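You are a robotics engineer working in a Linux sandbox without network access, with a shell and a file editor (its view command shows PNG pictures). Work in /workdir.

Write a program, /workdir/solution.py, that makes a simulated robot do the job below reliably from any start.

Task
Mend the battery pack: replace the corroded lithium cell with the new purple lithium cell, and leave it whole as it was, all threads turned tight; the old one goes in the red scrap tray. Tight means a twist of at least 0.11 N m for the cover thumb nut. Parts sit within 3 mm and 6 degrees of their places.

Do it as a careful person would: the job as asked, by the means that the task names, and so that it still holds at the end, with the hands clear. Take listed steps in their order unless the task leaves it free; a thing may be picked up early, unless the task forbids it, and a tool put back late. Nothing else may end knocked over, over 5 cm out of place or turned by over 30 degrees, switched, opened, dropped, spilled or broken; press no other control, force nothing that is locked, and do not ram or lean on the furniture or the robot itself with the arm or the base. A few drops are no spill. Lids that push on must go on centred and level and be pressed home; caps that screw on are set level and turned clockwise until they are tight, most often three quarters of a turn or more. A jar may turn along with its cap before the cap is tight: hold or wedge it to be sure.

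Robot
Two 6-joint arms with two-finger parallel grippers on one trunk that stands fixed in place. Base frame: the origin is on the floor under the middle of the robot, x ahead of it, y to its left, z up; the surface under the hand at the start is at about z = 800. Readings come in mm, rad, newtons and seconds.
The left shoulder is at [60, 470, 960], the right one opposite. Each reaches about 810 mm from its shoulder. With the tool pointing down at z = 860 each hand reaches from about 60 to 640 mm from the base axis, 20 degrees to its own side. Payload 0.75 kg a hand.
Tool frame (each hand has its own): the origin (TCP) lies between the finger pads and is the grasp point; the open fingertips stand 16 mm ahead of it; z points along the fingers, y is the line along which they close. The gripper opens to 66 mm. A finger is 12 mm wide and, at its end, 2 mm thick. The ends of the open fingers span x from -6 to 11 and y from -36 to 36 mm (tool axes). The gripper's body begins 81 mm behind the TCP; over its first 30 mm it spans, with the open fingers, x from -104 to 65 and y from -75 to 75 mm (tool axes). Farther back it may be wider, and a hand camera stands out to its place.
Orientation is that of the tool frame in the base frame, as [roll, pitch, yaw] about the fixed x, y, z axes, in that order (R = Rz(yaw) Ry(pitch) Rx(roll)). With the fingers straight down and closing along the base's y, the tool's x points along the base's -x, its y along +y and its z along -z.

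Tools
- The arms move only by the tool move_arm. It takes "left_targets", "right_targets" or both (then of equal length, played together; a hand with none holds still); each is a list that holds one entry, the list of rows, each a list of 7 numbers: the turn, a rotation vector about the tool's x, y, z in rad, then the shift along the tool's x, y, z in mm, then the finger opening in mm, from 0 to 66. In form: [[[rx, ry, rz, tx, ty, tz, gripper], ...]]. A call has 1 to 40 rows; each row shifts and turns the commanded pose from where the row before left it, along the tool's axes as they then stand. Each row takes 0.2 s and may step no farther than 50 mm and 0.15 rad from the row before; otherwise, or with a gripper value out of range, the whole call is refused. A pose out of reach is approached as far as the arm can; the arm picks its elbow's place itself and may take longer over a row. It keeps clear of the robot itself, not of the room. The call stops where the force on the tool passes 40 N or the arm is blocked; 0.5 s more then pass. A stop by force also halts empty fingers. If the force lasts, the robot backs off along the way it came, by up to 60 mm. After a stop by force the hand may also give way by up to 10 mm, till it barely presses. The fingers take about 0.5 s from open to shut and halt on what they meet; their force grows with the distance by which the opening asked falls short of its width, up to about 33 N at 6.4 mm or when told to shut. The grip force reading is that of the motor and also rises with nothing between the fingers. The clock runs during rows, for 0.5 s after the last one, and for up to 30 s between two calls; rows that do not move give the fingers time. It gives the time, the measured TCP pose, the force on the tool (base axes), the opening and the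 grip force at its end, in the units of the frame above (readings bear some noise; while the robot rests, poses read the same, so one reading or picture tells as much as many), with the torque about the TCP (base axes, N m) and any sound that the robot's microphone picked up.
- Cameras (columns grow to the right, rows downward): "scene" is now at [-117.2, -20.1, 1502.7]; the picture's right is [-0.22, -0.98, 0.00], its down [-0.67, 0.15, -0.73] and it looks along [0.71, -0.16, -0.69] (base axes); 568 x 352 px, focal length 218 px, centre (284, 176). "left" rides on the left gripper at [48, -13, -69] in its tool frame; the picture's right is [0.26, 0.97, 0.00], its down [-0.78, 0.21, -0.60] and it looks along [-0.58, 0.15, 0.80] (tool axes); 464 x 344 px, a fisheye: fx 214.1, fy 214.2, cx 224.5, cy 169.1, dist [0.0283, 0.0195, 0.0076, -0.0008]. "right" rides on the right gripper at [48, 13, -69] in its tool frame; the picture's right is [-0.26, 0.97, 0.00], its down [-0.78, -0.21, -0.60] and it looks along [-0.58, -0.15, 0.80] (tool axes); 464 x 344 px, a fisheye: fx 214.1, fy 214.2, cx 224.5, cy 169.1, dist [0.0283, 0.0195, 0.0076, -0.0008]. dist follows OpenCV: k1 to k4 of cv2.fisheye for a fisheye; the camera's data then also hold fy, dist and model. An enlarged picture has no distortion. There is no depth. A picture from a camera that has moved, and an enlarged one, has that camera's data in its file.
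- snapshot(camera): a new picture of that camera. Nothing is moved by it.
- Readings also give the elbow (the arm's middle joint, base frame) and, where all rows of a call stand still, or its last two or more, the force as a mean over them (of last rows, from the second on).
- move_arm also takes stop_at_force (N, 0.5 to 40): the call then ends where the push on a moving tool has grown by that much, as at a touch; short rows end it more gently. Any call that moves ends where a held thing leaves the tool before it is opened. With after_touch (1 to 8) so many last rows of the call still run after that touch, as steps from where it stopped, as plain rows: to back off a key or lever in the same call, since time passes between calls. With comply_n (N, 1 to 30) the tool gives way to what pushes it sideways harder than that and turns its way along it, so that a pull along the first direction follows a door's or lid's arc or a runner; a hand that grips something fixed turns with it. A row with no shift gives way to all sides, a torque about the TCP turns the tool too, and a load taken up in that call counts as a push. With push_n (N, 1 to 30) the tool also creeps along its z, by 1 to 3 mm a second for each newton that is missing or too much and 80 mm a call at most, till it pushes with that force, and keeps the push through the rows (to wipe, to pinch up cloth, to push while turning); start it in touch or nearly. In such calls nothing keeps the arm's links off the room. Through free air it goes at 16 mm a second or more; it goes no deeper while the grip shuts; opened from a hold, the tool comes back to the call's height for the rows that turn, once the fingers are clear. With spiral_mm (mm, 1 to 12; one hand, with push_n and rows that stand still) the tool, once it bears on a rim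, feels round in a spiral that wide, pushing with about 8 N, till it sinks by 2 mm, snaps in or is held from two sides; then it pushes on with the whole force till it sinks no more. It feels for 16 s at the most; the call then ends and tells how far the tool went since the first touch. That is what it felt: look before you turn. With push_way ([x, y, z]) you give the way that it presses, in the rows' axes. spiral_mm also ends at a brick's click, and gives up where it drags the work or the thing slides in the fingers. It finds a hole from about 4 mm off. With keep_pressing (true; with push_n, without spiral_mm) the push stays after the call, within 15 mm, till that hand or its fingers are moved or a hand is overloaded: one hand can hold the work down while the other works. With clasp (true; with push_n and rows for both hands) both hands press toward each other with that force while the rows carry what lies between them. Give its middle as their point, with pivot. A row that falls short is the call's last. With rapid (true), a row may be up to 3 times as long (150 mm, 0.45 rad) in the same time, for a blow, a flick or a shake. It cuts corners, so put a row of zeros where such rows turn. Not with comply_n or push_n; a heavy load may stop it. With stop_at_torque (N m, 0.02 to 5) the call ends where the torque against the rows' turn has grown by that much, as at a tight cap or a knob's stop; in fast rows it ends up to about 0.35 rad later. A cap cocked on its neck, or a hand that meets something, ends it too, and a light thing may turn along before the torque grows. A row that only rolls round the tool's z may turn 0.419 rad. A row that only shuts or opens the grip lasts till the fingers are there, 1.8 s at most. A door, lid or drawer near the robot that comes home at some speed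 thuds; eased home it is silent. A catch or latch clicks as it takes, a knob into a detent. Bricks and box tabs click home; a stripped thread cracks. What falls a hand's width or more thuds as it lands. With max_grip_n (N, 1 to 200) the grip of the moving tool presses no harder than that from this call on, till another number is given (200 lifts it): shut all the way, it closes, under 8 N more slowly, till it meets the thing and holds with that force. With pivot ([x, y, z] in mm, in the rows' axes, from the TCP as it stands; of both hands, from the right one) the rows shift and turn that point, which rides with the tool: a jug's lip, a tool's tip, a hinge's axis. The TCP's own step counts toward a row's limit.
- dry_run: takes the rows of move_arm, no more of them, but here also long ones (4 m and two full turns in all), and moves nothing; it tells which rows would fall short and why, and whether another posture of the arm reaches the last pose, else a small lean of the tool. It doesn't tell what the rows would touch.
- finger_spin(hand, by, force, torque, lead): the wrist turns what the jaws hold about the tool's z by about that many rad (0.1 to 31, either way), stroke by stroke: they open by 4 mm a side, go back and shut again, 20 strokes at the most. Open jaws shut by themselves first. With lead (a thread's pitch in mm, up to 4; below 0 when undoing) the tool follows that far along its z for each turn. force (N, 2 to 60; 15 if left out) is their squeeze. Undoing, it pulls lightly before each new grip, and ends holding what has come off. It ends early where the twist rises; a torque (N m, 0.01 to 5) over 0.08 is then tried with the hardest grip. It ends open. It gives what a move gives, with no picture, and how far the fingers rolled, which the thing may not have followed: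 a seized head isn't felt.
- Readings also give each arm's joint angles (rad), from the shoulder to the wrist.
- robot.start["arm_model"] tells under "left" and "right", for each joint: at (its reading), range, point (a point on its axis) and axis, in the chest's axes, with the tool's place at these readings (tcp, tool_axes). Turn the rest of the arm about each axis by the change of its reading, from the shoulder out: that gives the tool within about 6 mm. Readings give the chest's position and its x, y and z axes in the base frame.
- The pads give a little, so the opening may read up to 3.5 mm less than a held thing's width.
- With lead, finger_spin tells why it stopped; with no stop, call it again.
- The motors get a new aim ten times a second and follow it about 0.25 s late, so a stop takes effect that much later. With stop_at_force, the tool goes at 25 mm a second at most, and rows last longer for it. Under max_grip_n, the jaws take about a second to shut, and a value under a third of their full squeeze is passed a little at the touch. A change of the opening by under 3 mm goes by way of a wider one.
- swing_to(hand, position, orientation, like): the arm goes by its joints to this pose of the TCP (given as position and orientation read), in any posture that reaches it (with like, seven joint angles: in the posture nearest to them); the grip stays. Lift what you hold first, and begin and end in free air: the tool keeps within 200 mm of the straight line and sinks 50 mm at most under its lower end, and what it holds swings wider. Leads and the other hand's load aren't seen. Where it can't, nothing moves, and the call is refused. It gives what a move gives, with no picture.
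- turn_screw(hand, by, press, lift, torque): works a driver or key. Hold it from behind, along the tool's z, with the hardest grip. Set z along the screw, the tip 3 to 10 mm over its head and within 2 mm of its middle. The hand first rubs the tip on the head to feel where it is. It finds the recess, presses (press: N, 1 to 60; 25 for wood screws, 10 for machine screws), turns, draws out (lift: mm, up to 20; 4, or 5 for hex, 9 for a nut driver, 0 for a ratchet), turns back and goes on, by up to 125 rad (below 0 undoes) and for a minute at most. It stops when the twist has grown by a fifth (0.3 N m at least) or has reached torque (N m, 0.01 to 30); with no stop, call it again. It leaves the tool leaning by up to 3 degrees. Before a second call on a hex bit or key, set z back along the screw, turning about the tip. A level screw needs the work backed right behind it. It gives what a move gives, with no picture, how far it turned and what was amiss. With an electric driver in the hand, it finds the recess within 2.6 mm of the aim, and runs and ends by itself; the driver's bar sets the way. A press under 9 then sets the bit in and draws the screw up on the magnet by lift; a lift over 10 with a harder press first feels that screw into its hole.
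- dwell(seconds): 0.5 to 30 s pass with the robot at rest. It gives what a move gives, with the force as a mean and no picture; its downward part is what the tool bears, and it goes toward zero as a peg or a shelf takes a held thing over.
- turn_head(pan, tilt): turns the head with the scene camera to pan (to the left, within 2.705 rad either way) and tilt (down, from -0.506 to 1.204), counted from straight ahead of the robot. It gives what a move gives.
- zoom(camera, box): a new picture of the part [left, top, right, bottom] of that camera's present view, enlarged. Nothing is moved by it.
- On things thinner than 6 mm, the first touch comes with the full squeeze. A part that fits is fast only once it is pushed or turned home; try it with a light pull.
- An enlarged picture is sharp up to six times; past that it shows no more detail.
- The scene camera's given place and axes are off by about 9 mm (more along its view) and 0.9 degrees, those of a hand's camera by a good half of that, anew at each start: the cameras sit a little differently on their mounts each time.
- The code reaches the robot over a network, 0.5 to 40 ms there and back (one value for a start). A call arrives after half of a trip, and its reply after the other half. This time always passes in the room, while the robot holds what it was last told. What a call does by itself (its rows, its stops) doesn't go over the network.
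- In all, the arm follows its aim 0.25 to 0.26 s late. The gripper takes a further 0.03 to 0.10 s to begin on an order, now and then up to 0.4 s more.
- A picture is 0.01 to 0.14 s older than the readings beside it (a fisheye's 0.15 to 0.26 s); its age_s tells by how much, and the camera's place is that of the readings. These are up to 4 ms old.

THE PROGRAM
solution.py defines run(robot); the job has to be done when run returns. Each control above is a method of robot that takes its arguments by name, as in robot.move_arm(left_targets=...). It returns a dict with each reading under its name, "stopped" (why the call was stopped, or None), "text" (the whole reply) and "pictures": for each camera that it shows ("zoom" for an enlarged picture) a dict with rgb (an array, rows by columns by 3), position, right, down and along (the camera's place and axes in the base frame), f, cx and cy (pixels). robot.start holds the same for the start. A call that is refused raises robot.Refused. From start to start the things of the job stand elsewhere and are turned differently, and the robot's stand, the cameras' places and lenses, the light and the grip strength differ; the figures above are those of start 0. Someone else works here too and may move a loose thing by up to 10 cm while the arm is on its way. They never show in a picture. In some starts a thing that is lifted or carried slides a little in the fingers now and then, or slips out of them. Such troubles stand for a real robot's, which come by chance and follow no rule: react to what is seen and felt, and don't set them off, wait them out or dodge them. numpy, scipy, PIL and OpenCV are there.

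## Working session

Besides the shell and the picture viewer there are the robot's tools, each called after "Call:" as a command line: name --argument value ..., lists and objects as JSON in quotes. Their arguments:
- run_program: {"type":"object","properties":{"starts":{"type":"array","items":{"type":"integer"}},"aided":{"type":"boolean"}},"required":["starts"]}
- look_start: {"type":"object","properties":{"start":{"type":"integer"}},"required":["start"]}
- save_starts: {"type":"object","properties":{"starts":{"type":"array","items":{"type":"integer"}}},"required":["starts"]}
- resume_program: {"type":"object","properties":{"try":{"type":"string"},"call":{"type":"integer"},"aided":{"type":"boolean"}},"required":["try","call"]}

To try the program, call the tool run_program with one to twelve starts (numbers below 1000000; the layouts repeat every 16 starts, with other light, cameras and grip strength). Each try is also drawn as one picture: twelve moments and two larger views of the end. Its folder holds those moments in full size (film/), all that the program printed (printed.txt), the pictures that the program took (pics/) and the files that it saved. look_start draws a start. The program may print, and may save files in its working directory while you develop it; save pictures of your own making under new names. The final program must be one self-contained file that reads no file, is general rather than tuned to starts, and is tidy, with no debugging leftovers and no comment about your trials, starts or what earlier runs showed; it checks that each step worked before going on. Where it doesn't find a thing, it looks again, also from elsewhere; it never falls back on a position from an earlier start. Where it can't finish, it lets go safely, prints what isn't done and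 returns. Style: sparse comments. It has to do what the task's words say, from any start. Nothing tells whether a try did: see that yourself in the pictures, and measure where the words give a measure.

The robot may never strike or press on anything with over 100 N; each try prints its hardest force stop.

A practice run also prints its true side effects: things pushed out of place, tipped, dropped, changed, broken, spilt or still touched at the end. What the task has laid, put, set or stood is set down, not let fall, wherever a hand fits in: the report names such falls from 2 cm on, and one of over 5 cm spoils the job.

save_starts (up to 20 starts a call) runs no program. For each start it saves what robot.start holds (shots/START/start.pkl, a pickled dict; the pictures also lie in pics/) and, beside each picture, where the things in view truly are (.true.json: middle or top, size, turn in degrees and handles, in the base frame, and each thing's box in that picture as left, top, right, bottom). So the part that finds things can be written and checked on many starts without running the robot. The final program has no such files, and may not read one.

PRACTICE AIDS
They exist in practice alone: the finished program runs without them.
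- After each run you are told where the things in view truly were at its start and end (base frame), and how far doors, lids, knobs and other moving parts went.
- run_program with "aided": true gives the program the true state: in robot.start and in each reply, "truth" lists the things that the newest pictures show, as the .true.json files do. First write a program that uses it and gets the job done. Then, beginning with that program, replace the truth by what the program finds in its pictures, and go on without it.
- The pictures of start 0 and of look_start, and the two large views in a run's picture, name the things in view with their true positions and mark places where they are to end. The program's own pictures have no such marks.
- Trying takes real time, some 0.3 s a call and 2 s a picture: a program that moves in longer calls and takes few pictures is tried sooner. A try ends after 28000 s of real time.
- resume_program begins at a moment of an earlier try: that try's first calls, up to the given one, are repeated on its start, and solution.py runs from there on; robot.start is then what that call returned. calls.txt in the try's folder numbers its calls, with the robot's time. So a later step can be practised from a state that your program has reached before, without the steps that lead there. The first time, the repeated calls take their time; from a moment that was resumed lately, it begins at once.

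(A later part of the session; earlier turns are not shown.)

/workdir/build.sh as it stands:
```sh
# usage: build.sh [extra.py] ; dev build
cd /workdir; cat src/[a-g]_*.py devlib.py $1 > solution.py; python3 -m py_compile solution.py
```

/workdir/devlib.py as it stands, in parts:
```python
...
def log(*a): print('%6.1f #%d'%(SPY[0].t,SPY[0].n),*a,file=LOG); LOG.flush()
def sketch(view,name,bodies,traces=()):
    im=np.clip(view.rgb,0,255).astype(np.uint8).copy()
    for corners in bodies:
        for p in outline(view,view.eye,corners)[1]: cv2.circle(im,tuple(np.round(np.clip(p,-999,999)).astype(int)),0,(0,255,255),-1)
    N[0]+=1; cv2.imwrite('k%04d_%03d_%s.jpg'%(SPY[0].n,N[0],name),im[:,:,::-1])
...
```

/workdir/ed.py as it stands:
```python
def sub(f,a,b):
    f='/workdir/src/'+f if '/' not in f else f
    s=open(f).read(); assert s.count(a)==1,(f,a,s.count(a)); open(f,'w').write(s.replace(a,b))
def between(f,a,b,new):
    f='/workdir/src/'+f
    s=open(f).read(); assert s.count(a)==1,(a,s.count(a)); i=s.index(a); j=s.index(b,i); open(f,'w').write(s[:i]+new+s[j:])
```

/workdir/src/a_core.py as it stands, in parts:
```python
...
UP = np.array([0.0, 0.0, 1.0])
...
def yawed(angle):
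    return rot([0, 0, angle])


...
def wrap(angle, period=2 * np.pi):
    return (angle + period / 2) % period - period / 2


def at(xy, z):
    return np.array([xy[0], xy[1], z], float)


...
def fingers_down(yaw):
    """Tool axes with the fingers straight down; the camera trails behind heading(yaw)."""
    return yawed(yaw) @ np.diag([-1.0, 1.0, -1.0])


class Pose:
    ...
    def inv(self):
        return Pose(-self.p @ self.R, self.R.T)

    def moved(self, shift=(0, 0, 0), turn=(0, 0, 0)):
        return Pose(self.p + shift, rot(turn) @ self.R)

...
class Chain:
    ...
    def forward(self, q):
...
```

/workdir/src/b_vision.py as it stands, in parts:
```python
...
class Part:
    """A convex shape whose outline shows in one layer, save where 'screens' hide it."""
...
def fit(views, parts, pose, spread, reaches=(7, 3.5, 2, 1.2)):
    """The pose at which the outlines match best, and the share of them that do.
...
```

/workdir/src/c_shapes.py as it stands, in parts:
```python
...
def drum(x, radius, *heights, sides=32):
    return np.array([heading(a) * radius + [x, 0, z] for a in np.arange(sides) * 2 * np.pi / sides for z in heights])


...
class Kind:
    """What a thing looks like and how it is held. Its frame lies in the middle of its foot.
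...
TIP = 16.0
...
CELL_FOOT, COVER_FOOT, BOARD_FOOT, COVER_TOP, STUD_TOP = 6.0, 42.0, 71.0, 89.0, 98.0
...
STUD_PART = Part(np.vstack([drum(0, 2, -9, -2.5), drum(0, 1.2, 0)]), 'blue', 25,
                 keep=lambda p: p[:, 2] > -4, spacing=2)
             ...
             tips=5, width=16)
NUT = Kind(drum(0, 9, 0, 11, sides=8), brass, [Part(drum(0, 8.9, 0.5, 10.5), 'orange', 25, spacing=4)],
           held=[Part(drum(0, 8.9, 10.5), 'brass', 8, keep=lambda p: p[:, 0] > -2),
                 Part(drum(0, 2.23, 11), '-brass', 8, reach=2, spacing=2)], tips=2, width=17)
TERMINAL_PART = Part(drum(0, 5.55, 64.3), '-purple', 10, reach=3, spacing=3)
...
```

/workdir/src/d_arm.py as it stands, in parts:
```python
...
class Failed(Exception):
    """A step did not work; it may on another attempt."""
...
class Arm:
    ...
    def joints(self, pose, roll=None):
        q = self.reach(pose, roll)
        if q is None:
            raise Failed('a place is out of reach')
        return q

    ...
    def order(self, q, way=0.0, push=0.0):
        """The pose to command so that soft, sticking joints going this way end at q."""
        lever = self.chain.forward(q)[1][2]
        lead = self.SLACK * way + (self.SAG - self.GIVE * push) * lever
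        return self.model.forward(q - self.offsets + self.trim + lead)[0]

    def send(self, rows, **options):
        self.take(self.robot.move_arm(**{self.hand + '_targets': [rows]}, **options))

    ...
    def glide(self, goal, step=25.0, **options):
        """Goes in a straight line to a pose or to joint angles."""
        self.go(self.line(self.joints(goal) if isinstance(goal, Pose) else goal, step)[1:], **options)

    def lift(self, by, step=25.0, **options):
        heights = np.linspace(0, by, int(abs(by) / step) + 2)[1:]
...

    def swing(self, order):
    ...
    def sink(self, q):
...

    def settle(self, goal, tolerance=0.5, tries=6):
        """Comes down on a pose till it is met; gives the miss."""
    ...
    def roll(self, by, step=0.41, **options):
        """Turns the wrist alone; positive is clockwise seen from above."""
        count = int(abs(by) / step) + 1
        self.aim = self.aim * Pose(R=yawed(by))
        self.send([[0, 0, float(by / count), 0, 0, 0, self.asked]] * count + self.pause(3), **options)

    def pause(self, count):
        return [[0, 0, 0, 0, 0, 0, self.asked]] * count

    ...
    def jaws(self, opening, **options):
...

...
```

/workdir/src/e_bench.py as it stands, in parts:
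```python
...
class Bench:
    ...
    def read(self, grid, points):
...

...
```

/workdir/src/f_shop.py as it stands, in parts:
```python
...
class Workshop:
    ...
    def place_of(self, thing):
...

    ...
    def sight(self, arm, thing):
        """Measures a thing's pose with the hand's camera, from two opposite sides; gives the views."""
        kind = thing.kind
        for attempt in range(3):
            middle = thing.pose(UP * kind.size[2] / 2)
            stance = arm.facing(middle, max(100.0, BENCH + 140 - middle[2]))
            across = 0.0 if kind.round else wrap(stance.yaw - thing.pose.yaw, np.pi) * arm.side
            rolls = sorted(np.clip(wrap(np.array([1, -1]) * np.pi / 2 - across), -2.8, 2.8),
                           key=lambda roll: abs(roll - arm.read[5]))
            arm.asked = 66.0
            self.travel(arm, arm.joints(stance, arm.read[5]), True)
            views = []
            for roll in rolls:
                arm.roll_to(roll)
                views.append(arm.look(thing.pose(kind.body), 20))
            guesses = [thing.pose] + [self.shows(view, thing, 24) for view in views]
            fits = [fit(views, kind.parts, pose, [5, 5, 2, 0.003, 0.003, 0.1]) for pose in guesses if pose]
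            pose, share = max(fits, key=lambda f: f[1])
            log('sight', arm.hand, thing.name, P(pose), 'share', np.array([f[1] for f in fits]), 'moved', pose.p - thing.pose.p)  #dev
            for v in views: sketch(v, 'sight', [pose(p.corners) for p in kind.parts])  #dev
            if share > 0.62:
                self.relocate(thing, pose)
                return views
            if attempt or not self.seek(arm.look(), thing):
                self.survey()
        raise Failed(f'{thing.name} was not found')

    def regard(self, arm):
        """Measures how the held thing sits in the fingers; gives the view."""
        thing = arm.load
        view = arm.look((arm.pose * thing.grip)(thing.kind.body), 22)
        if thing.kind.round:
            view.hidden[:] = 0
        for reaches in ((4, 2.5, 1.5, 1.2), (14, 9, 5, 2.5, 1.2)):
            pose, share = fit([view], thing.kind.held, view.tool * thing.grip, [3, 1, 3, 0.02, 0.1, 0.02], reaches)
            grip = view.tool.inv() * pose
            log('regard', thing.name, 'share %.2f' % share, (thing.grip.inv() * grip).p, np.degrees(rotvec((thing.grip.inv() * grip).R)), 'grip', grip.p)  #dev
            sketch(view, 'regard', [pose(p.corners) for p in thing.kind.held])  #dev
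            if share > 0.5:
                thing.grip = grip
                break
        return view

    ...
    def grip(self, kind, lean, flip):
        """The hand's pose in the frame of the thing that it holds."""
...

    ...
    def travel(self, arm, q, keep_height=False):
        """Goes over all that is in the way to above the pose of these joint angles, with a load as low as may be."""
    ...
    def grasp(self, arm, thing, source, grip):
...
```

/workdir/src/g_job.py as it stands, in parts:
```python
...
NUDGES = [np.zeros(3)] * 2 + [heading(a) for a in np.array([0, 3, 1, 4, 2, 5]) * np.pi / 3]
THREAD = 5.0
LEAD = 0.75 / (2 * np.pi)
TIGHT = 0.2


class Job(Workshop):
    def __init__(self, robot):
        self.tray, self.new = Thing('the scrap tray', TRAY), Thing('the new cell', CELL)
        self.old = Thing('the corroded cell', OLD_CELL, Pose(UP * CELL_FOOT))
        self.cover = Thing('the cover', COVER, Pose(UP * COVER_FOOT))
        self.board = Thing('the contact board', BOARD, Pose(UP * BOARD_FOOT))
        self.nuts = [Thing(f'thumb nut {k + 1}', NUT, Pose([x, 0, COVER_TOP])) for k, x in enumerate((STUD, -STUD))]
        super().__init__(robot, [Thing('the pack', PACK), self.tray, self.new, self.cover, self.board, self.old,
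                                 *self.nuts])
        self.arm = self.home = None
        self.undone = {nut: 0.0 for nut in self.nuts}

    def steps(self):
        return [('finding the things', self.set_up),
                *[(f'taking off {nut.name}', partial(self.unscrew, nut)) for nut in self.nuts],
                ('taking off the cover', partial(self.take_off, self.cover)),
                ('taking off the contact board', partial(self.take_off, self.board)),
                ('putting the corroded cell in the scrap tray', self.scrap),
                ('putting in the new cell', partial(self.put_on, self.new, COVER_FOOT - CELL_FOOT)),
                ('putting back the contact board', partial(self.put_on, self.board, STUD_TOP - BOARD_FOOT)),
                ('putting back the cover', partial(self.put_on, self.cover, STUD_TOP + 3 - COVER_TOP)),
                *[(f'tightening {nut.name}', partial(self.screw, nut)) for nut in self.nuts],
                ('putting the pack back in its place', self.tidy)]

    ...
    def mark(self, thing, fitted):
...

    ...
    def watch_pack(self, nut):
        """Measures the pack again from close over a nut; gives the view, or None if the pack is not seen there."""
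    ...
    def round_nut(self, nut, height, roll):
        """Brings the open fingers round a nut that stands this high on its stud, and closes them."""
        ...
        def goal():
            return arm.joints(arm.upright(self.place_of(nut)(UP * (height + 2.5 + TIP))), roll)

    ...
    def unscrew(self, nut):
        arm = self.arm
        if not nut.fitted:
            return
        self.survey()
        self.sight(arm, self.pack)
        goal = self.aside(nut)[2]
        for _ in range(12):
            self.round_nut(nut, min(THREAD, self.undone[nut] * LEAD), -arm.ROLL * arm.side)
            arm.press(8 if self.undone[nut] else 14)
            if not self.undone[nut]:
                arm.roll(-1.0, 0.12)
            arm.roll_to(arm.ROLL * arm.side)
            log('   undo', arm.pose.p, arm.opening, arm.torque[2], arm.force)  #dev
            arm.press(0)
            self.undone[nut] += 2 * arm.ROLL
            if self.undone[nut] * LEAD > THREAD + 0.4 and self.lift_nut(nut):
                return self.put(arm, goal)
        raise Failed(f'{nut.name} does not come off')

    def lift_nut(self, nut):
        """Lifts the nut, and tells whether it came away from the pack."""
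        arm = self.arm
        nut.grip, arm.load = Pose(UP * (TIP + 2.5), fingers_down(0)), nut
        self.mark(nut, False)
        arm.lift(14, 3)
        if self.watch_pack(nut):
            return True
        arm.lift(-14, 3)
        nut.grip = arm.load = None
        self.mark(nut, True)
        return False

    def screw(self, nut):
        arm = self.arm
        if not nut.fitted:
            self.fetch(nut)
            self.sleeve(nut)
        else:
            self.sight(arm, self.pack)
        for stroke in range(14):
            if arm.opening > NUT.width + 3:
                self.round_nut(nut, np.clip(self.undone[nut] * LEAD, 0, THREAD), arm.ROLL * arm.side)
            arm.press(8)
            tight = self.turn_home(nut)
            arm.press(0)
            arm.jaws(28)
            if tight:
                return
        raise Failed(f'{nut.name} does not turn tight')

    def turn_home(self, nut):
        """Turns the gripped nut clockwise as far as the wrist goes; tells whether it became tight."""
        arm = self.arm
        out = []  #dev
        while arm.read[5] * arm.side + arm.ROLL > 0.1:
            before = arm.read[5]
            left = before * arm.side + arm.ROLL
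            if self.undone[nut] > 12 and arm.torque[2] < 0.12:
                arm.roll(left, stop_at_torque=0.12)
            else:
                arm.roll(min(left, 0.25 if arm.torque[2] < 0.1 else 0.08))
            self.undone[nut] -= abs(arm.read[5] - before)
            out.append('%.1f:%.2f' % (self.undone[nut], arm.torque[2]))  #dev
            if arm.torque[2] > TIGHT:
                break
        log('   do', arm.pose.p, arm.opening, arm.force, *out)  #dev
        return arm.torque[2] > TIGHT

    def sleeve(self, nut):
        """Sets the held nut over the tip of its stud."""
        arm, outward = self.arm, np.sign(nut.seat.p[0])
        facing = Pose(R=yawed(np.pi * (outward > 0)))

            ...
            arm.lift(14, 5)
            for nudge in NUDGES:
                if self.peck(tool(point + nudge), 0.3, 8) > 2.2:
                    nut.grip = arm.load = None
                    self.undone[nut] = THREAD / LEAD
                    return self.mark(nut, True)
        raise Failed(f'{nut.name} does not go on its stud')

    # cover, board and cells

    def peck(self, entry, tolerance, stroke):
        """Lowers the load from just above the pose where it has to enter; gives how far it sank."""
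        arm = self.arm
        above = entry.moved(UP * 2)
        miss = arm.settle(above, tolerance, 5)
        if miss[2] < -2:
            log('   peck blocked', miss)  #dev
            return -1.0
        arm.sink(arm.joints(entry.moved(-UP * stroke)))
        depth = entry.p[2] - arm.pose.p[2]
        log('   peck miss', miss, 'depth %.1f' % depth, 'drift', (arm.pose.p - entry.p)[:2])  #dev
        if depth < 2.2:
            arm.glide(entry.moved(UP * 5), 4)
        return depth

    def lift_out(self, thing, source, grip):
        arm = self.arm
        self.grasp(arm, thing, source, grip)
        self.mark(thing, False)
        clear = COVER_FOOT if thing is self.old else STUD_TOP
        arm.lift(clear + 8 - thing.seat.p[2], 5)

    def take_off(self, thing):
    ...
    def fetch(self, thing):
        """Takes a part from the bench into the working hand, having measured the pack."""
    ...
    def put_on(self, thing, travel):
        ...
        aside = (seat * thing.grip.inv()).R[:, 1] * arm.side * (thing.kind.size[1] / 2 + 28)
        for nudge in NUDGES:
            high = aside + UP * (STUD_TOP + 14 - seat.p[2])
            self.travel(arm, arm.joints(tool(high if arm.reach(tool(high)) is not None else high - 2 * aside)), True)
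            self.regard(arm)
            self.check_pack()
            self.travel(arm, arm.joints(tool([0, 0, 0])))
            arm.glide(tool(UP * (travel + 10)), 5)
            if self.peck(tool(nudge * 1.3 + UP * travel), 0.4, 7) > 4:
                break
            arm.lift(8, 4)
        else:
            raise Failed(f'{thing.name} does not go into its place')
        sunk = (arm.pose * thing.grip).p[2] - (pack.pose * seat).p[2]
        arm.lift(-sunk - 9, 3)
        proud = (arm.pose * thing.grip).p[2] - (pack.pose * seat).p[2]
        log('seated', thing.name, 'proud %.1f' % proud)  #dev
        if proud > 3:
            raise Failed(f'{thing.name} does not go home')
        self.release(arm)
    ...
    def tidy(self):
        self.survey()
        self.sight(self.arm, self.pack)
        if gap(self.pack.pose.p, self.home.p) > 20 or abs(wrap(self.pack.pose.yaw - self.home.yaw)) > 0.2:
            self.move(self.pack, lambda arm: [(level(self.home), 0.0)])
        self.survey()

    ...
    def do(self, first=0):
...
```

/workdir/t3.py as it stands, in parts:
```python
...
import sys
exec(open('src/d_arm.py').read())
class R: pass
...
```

```bash
cd /workdir; python3 - <<'EOF'
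import sys; sys.path.insert(0,'/workdir')
from ed import *
sub('c_shapes.py',"NUT = Kind(drum(0, 9, 0, 11, sides=8), brass, [Part(drum(0, 8.9, 0.5, 10.5), 'orange', 25, spacing=4)],",
"""NUT = Kind(drum(0, 9, 0, 11, sides=8), brass,
           [Part(drum(0, 8.9, 0.5, 10.5), 'orange', 20, keep=lambda p: p[:, 2] > 6, spacing=4),
            Part(drum(0, 2.23, 11), '-orange', 20, reach=2, spacing=2)],""")
sub('d_arm.py',"    def pause(self, count):","""    def twist(self):
        \"\"\"The clockwise torque of the wrist, as a mean of readings.\"\"\"
        readings = [self.torque[2]]
        for _ in range(2):
            self.send(self.pause(1))
            readings.append(self.torque[2])
        return float(np.mean(readings))

    def pause(self, count):""")
sub('d_arm.py',"self.asked]] * count + self.pause(3), **options)","self.asked]] * count + self.pause(1 + (step * count > 0.5)), **options)")
sub('f_shop.py',"""    def regard(self, arm):""","""    def regard(self, arm, spread=(3, 1, 3, 0.02, 0.1, 0.02)):""")
sub('f_shop.py',"view.tool * thing.grip, [3, 1, 3, 0.02, 0.1, 0.02], reaches)","view.tool * thing.grip, spread, reaches)")
sub('f_shop.py',"""            pose, share = max(fits, key=lambda f: f[1])
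""","""            pose, share = max(fits, key=lambda f: f[1])
            if share < 0.8 and not kind.round:
                fits += [fit(views, kind.parts, pose * Pose([x, 0, 0]), spread) for x in (-24, -12, 12, 24)]
                pose, share = max(fits, key=lambda f: f[1])
""")
sub('f_shop.py',"            fits = [fit(views, kind.parts, pose, [5, 5, 2, 0.003, 0.003, 0.1]) for pose in guesses if pose]","""            spread = [5, 5, 2, 0.003, 0.003, 0.1]
            fits = [fit(views, kind.parts, pose, spread) for pose in guesses if pose]""")
sub('f_shop.py',"if share > 0.62:","if share > 0.55:")
sub('g_job.py',"TIGHT = 0.2\n","TIGHT = 0.13\n")
sub('g_job.py',"self.place_of(nut)(UP * (height + 2.5 + TIP))","self.place_of(nut)(UP * (max(height + NUT.tips, 5.5) + TIP))")
sub('g_job.py',"""            arm.press(8 if self.undone[nut] else 14)
            if not self.undone[nut]:
                arm.roll(-1.0, 0.12)
""","""            arm.press(8)
""")
sub('g_job.py',"Pose(UP * (TIP + 2.5), fingers_down(0))","Pose(UP * (TIP + NUT.tips), fingers_down(0))")
sub('g_job.py',"        self.undone = {nut: 0.0 for nut in self.nuts}\n","        self.undone = {nut: 0.0 for nut in self.nuts}\n        self.running = []\n")
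sub('g_job.py',"""                ('putting the pack back""","""                ('trying thumb nut 1 again', partial(self.screw, self.nuts[0])),
                ('putting the pack back""")
between('g_job.py',"    def screw(self, nut):","    # cover, board and cells",'''    def screw(self, nut):
        arm = self.arm
        if not nut.fitted:
            self.fetch(nut)
            self.sleeve(nut)
        else:
            self.sight(arm, self.pack)
        press = 13
        for stroke in range(14):
            if arm.opening > NUT.width + 3:
                self.round_nut(nut, np.clip(self.undone[nut] * LEAD, 0, THREAD), arm.ROLL * arm.side)
            twists = self.turn_home(nut, press)
            arm.press(0)
            arm.jaws(28)
            if len(twists) >= 3 and np.mean(twists[-3:]) > TIGHT:
                self.undone[nut] = 0.0
                self.watch_pack(nut)
                return
            if len(twists) > 8:
                press = min(press + 3, 19)
        raise Failed(f'{nut.name} does not turn tight')

    def turn_home(self, nut, press):
        """One clockwise stroke, bearing down on the nut so that the pack stays.

        Gives the torques, beyond that of the free thread, with which the nut has last resisted."""
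        arm, twists = self.arm, []
        seating = self.undone[nut] < 12
        arm.press(press if seating else 7)
        floor = self.place_of(nut).p[2] + TIP + 2
        out = []  #dev
        while len(twists) < 10 and arm.pose.p[2] > floor:
            before = arm.read[5]
            left = before * arm.side + arm.ROLL
            if left < 0.1:
                break
            arm.roll(min(left, 0.1 if twists or self.undone[nut] == 0 else 0.35 if self.undone[nut] < 8 else 1.2))
            self.undone[nut] -= abs(arm.read[5] - before)
            if not seating:
                self.running.append(arm.torque[2])
            free = np.median(self.running or [0.06])
            twist = (arm.twist() if twists or arm.torque[2] > free + 0.04 else free) - free
            twists = twists + [twist] if twist > (0.02 if twists else 0.05) else []
            out.append('%.1f:%.2f' % (self.undone[nut], twist or arm.torque[2] - free))  #dev
            if len(twists) >= 3 and np.mean(twists[-3:]) > TIGHT:
                break
        log('   do z %.1f op %.1f F %.0f free %.3f' % (arm.pose.p[2] - floor + 2, arm.opening, arm.force[2], np.median(self.running or [0.06])), *out[-14:])  #dev
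        return twists

    def sleeve(self, nut):
        """Sets the held nut over the tip of its stud."""
        arm, outward = self.arm, np.sign(nut.seat.p[0])
        facing = Pose(R=yawed(np.pi * (outward > 0)))
        tip = at(nut.seat.p, STUD_TOP)
        pose = self.pack.pose * Pose(tip) * facing * nut.grip.inv()
        needed = wrap(pose.yaw - arm.chain.forward(arm.joints(pose, 0.0))[0].yaw) * arm.side
        facing = self.pack.pose.R @ facing.R @ yawed((np.clip(needed, -2.7, 2.7) - needed) * arm.side)

        def tool(point):
            return Pose(point, facing) * nut.grip.inv()

        self.travel(arm, arm.joints(tool(self.pack.pose(tip - [16 * outward, 0, 0]))))
        for nudge in NUDGES + NUDGES[2:]:
            arm.settle(tool(self.pack.pose(tip + [-16 * outward, 0, 3])), 2.0, 2)
            view = self.watch_pack(nut)
            if not view:
                raise Failed('the pack is not where it was')
            view.hidden[:] = 0
            held, share = fit([view], NUT.held, view.tool * nut.grip, [0.3, 0.5, 3, 0.003, 0.003, 0.003], (5, 2, 1))
            log('in hand %.2f' % share, (view.tool.inv() * held).p, nut.grip.p)  #dev
            if share > 0.5:
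                nut.grip = view.tool.inv() * held
            expected = self.pack.pose * Pose(tip)
            stud, share = fit([view], [STUD_PART], expected, [1, 1, 0.1, 1e-4, 1e-4, 1e-4], (2, 1.2, 0.8))
            log('stud %.2f' % share, (expected.inv() * stud).p, 'nudge', nudge, view.tool.R.T @ nudge)  #dev
            sketch(view, 'sleeve', [held(p.corners) for p in NUT.held] + [stud(STUD_PART.corners)])  #dev
            if self.peck(tool((stud if share > 0.4 else expected).p + nudge), 0.3, 8) > 3.5:
                nut.grip = arm.load = None
                self.undone[nut] = THREAD / LEAD
                return self.mark(nut, True)
        raise Failed(f'{nut.name} does not go on its stud')

''')
sub('g_job.py',"""        if depth < 2.2:
            arm.glide(entry.moved(UP * 5), 4)
""","""        if depth < stroke - 3.5:
            arm.swing(arm.order(arm.joints(entry.moved(UP * 8))))
""")
sub('g_job.py',"""        if miss[2] < -2:
            log('   peck blocked', miss)  #dev
            return -1.0
        arm.sink(arm.joints(entry.moved(-UP * stroke)))
""","""        if miss[2] > -2:
            arm.sink(arm.joints(entry.moved(-UP * stroke)))
""")
sub('g_job.py',"        if depth < stroke - 3.5:","        if depth < 3.5:")
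sub('g_job.py',"        return depth\n","        return depth >= 3.5\n")
sub('g_job.py',"gives how far it sank.","tells whether it went in.")
sub('g_job.py',", 0.3, 8) > 3.5:",", 0.3, 8):")
sub('g_job.py',""", 0.4, 7) > 4:
                break
            arm.lift(8, 4)
""",""", 0.4, 7):
                break
""")
sub('g_job.py',"""        self.grasp(arm, thing, source, grip)
        arm.lift(12, 4)
        return""","""        self.grasp(arm, thing, source, grip)
        if thing.kind is NUT:
            self.regard(arm, [2, 0.7, 0.1, 0.003, 0.003, 0.003])
        arm.lift(12, 4)
        return""")
sub('g_job.py',"self.home.p) > 20 or abs(wrap(self.pack.pose.yaw - self.home.yaw)) > 0.2:","self.home.p) > 25 or abs(wrap(self.pack.pose.yaw - self.home.yaw)) > 0.3:")
EOF
cat > /tmp/x.py <<'EOF'
RESUME=('023_start28',9)
def main(job,k):
    job.running=[]
    job.do(k)
EOF
sh build.sh /tmp/x.py
```

```text
(no output)
```

Call:
resume_program --try "023_start28" --call 534 --aided true

```text
start 28: the program ran to its end; ended at 1335 s after 693 calls; force stops 1, the hardest at 45 N; side effects: none; picture: runs/028_start28/film.png
truly, at the start (base frame, mm): battery case middle [322.0, 161.0, 849.0], turned -95.0 degrees; purple lithium cell middle [413.0, 71.0, 832.0], turned 27.0 degrees; orange battery cover middle [322.0, 161.0, 865.0], turned -95.0 degrees; cover thumb nut middle [326.0, 208.0, 894.0], turned -95.0 degrees; cover thumb nut middle [318.0, 114.0, 894.0], turned -95.0 degrees; red scrap tray top [319.0, -94.0, 804.0], turned 25.0 degrees; red scrap tray middle [319.0, -94.0, 812.0], turned 25.0 degrees; parts scale tare button middle [524.0, 75.0, 819.0], slid to -0.0 (shut 0.0, open 2.0); steel parts dish middle [570.0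, -100.0, 821.0], turned -90.0 degrees; purple spare board middle [495.0, 295.0, 804.0], turned -113.0 degrees; silver rechargeable cell middle [540.0, 330.0, 807.0], turned 169.0 degrees; circuit board with a cold joint middle [550.0, 470.0, 806.0], turned -84.0 degrees; wing nut middle [508.0, 535.0, 807.0], turned -50.0 degrees; blue rechargeable cell middle [570.0, 330.0, 807.0], turned 174.0 degrees; large washer middle [503.0, 575.0, 801.0], turned -10.0 degrees; parts scale middle [610.0, 130.0, 809.0], turned -90.0 degrees
truly, at the end (base frame, mm): battery case middle [322.0, 162.0, 849.0], turned -93.0 degrees; purple lithium cell middle [322.0, 161.0, 838.0], turned -25.0 degrees; orange battery cover middle [321.0, 161.0, 865.0], turned -93.0 degrees; cover thumb nut middle [325.0, 209.0, 894.0], turned -97.0 degrees; cover thumb nut middle [320.0, 115.0, 894.0], turned -148.0 degrees; corroded lithium cell middle [319.0, -92.0, 836.0], turned -19.0 degrees; red scrap tray top [319.0, -93.0, 804.0], turned 25.0 degrees; purple spare board middle [495.0, 295.0, 804.0], turned -113.0 degrees; wing nut middle [508.0, 535.0, 807.0], turned -50.0 degrees; silver rechargeable cell middle [540.0, 330.0, 807.0], turned 169.0 degrees; circuit board with a cold joint middle [550.0, 470.0, 806.0], turned -84.0 degrees; blue rechargeable cell middle [570.0, 330.0, 807.0], turned 174.0 degrees; red scrap tray middle [319.0, -93.0, 812.0], turned 25.0 degrees; green rechargeable cell middle [600.0, 330.0, 807.0], turned 180.0 degrees; brass wool tip cleaner middle [560.0, 585.0, 814.0], turned -90.0 degrees; flux pen middle [604.0, 387.0, 807.0], turned -97.0 degrees
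truly, parts that move: parts scale tare button slides from 0 (shut) to 2 (open) mm: -0 at the start, -0 to -0 on the way, -0 at the end; top drawer unit drawer slides from 0 (shut) to 455 (open) mm: 0 at the start, 0 to 0 on the way, 0 at the end
tightening thumb nut 1: the fingers did not close on thumb nut 1
done
```

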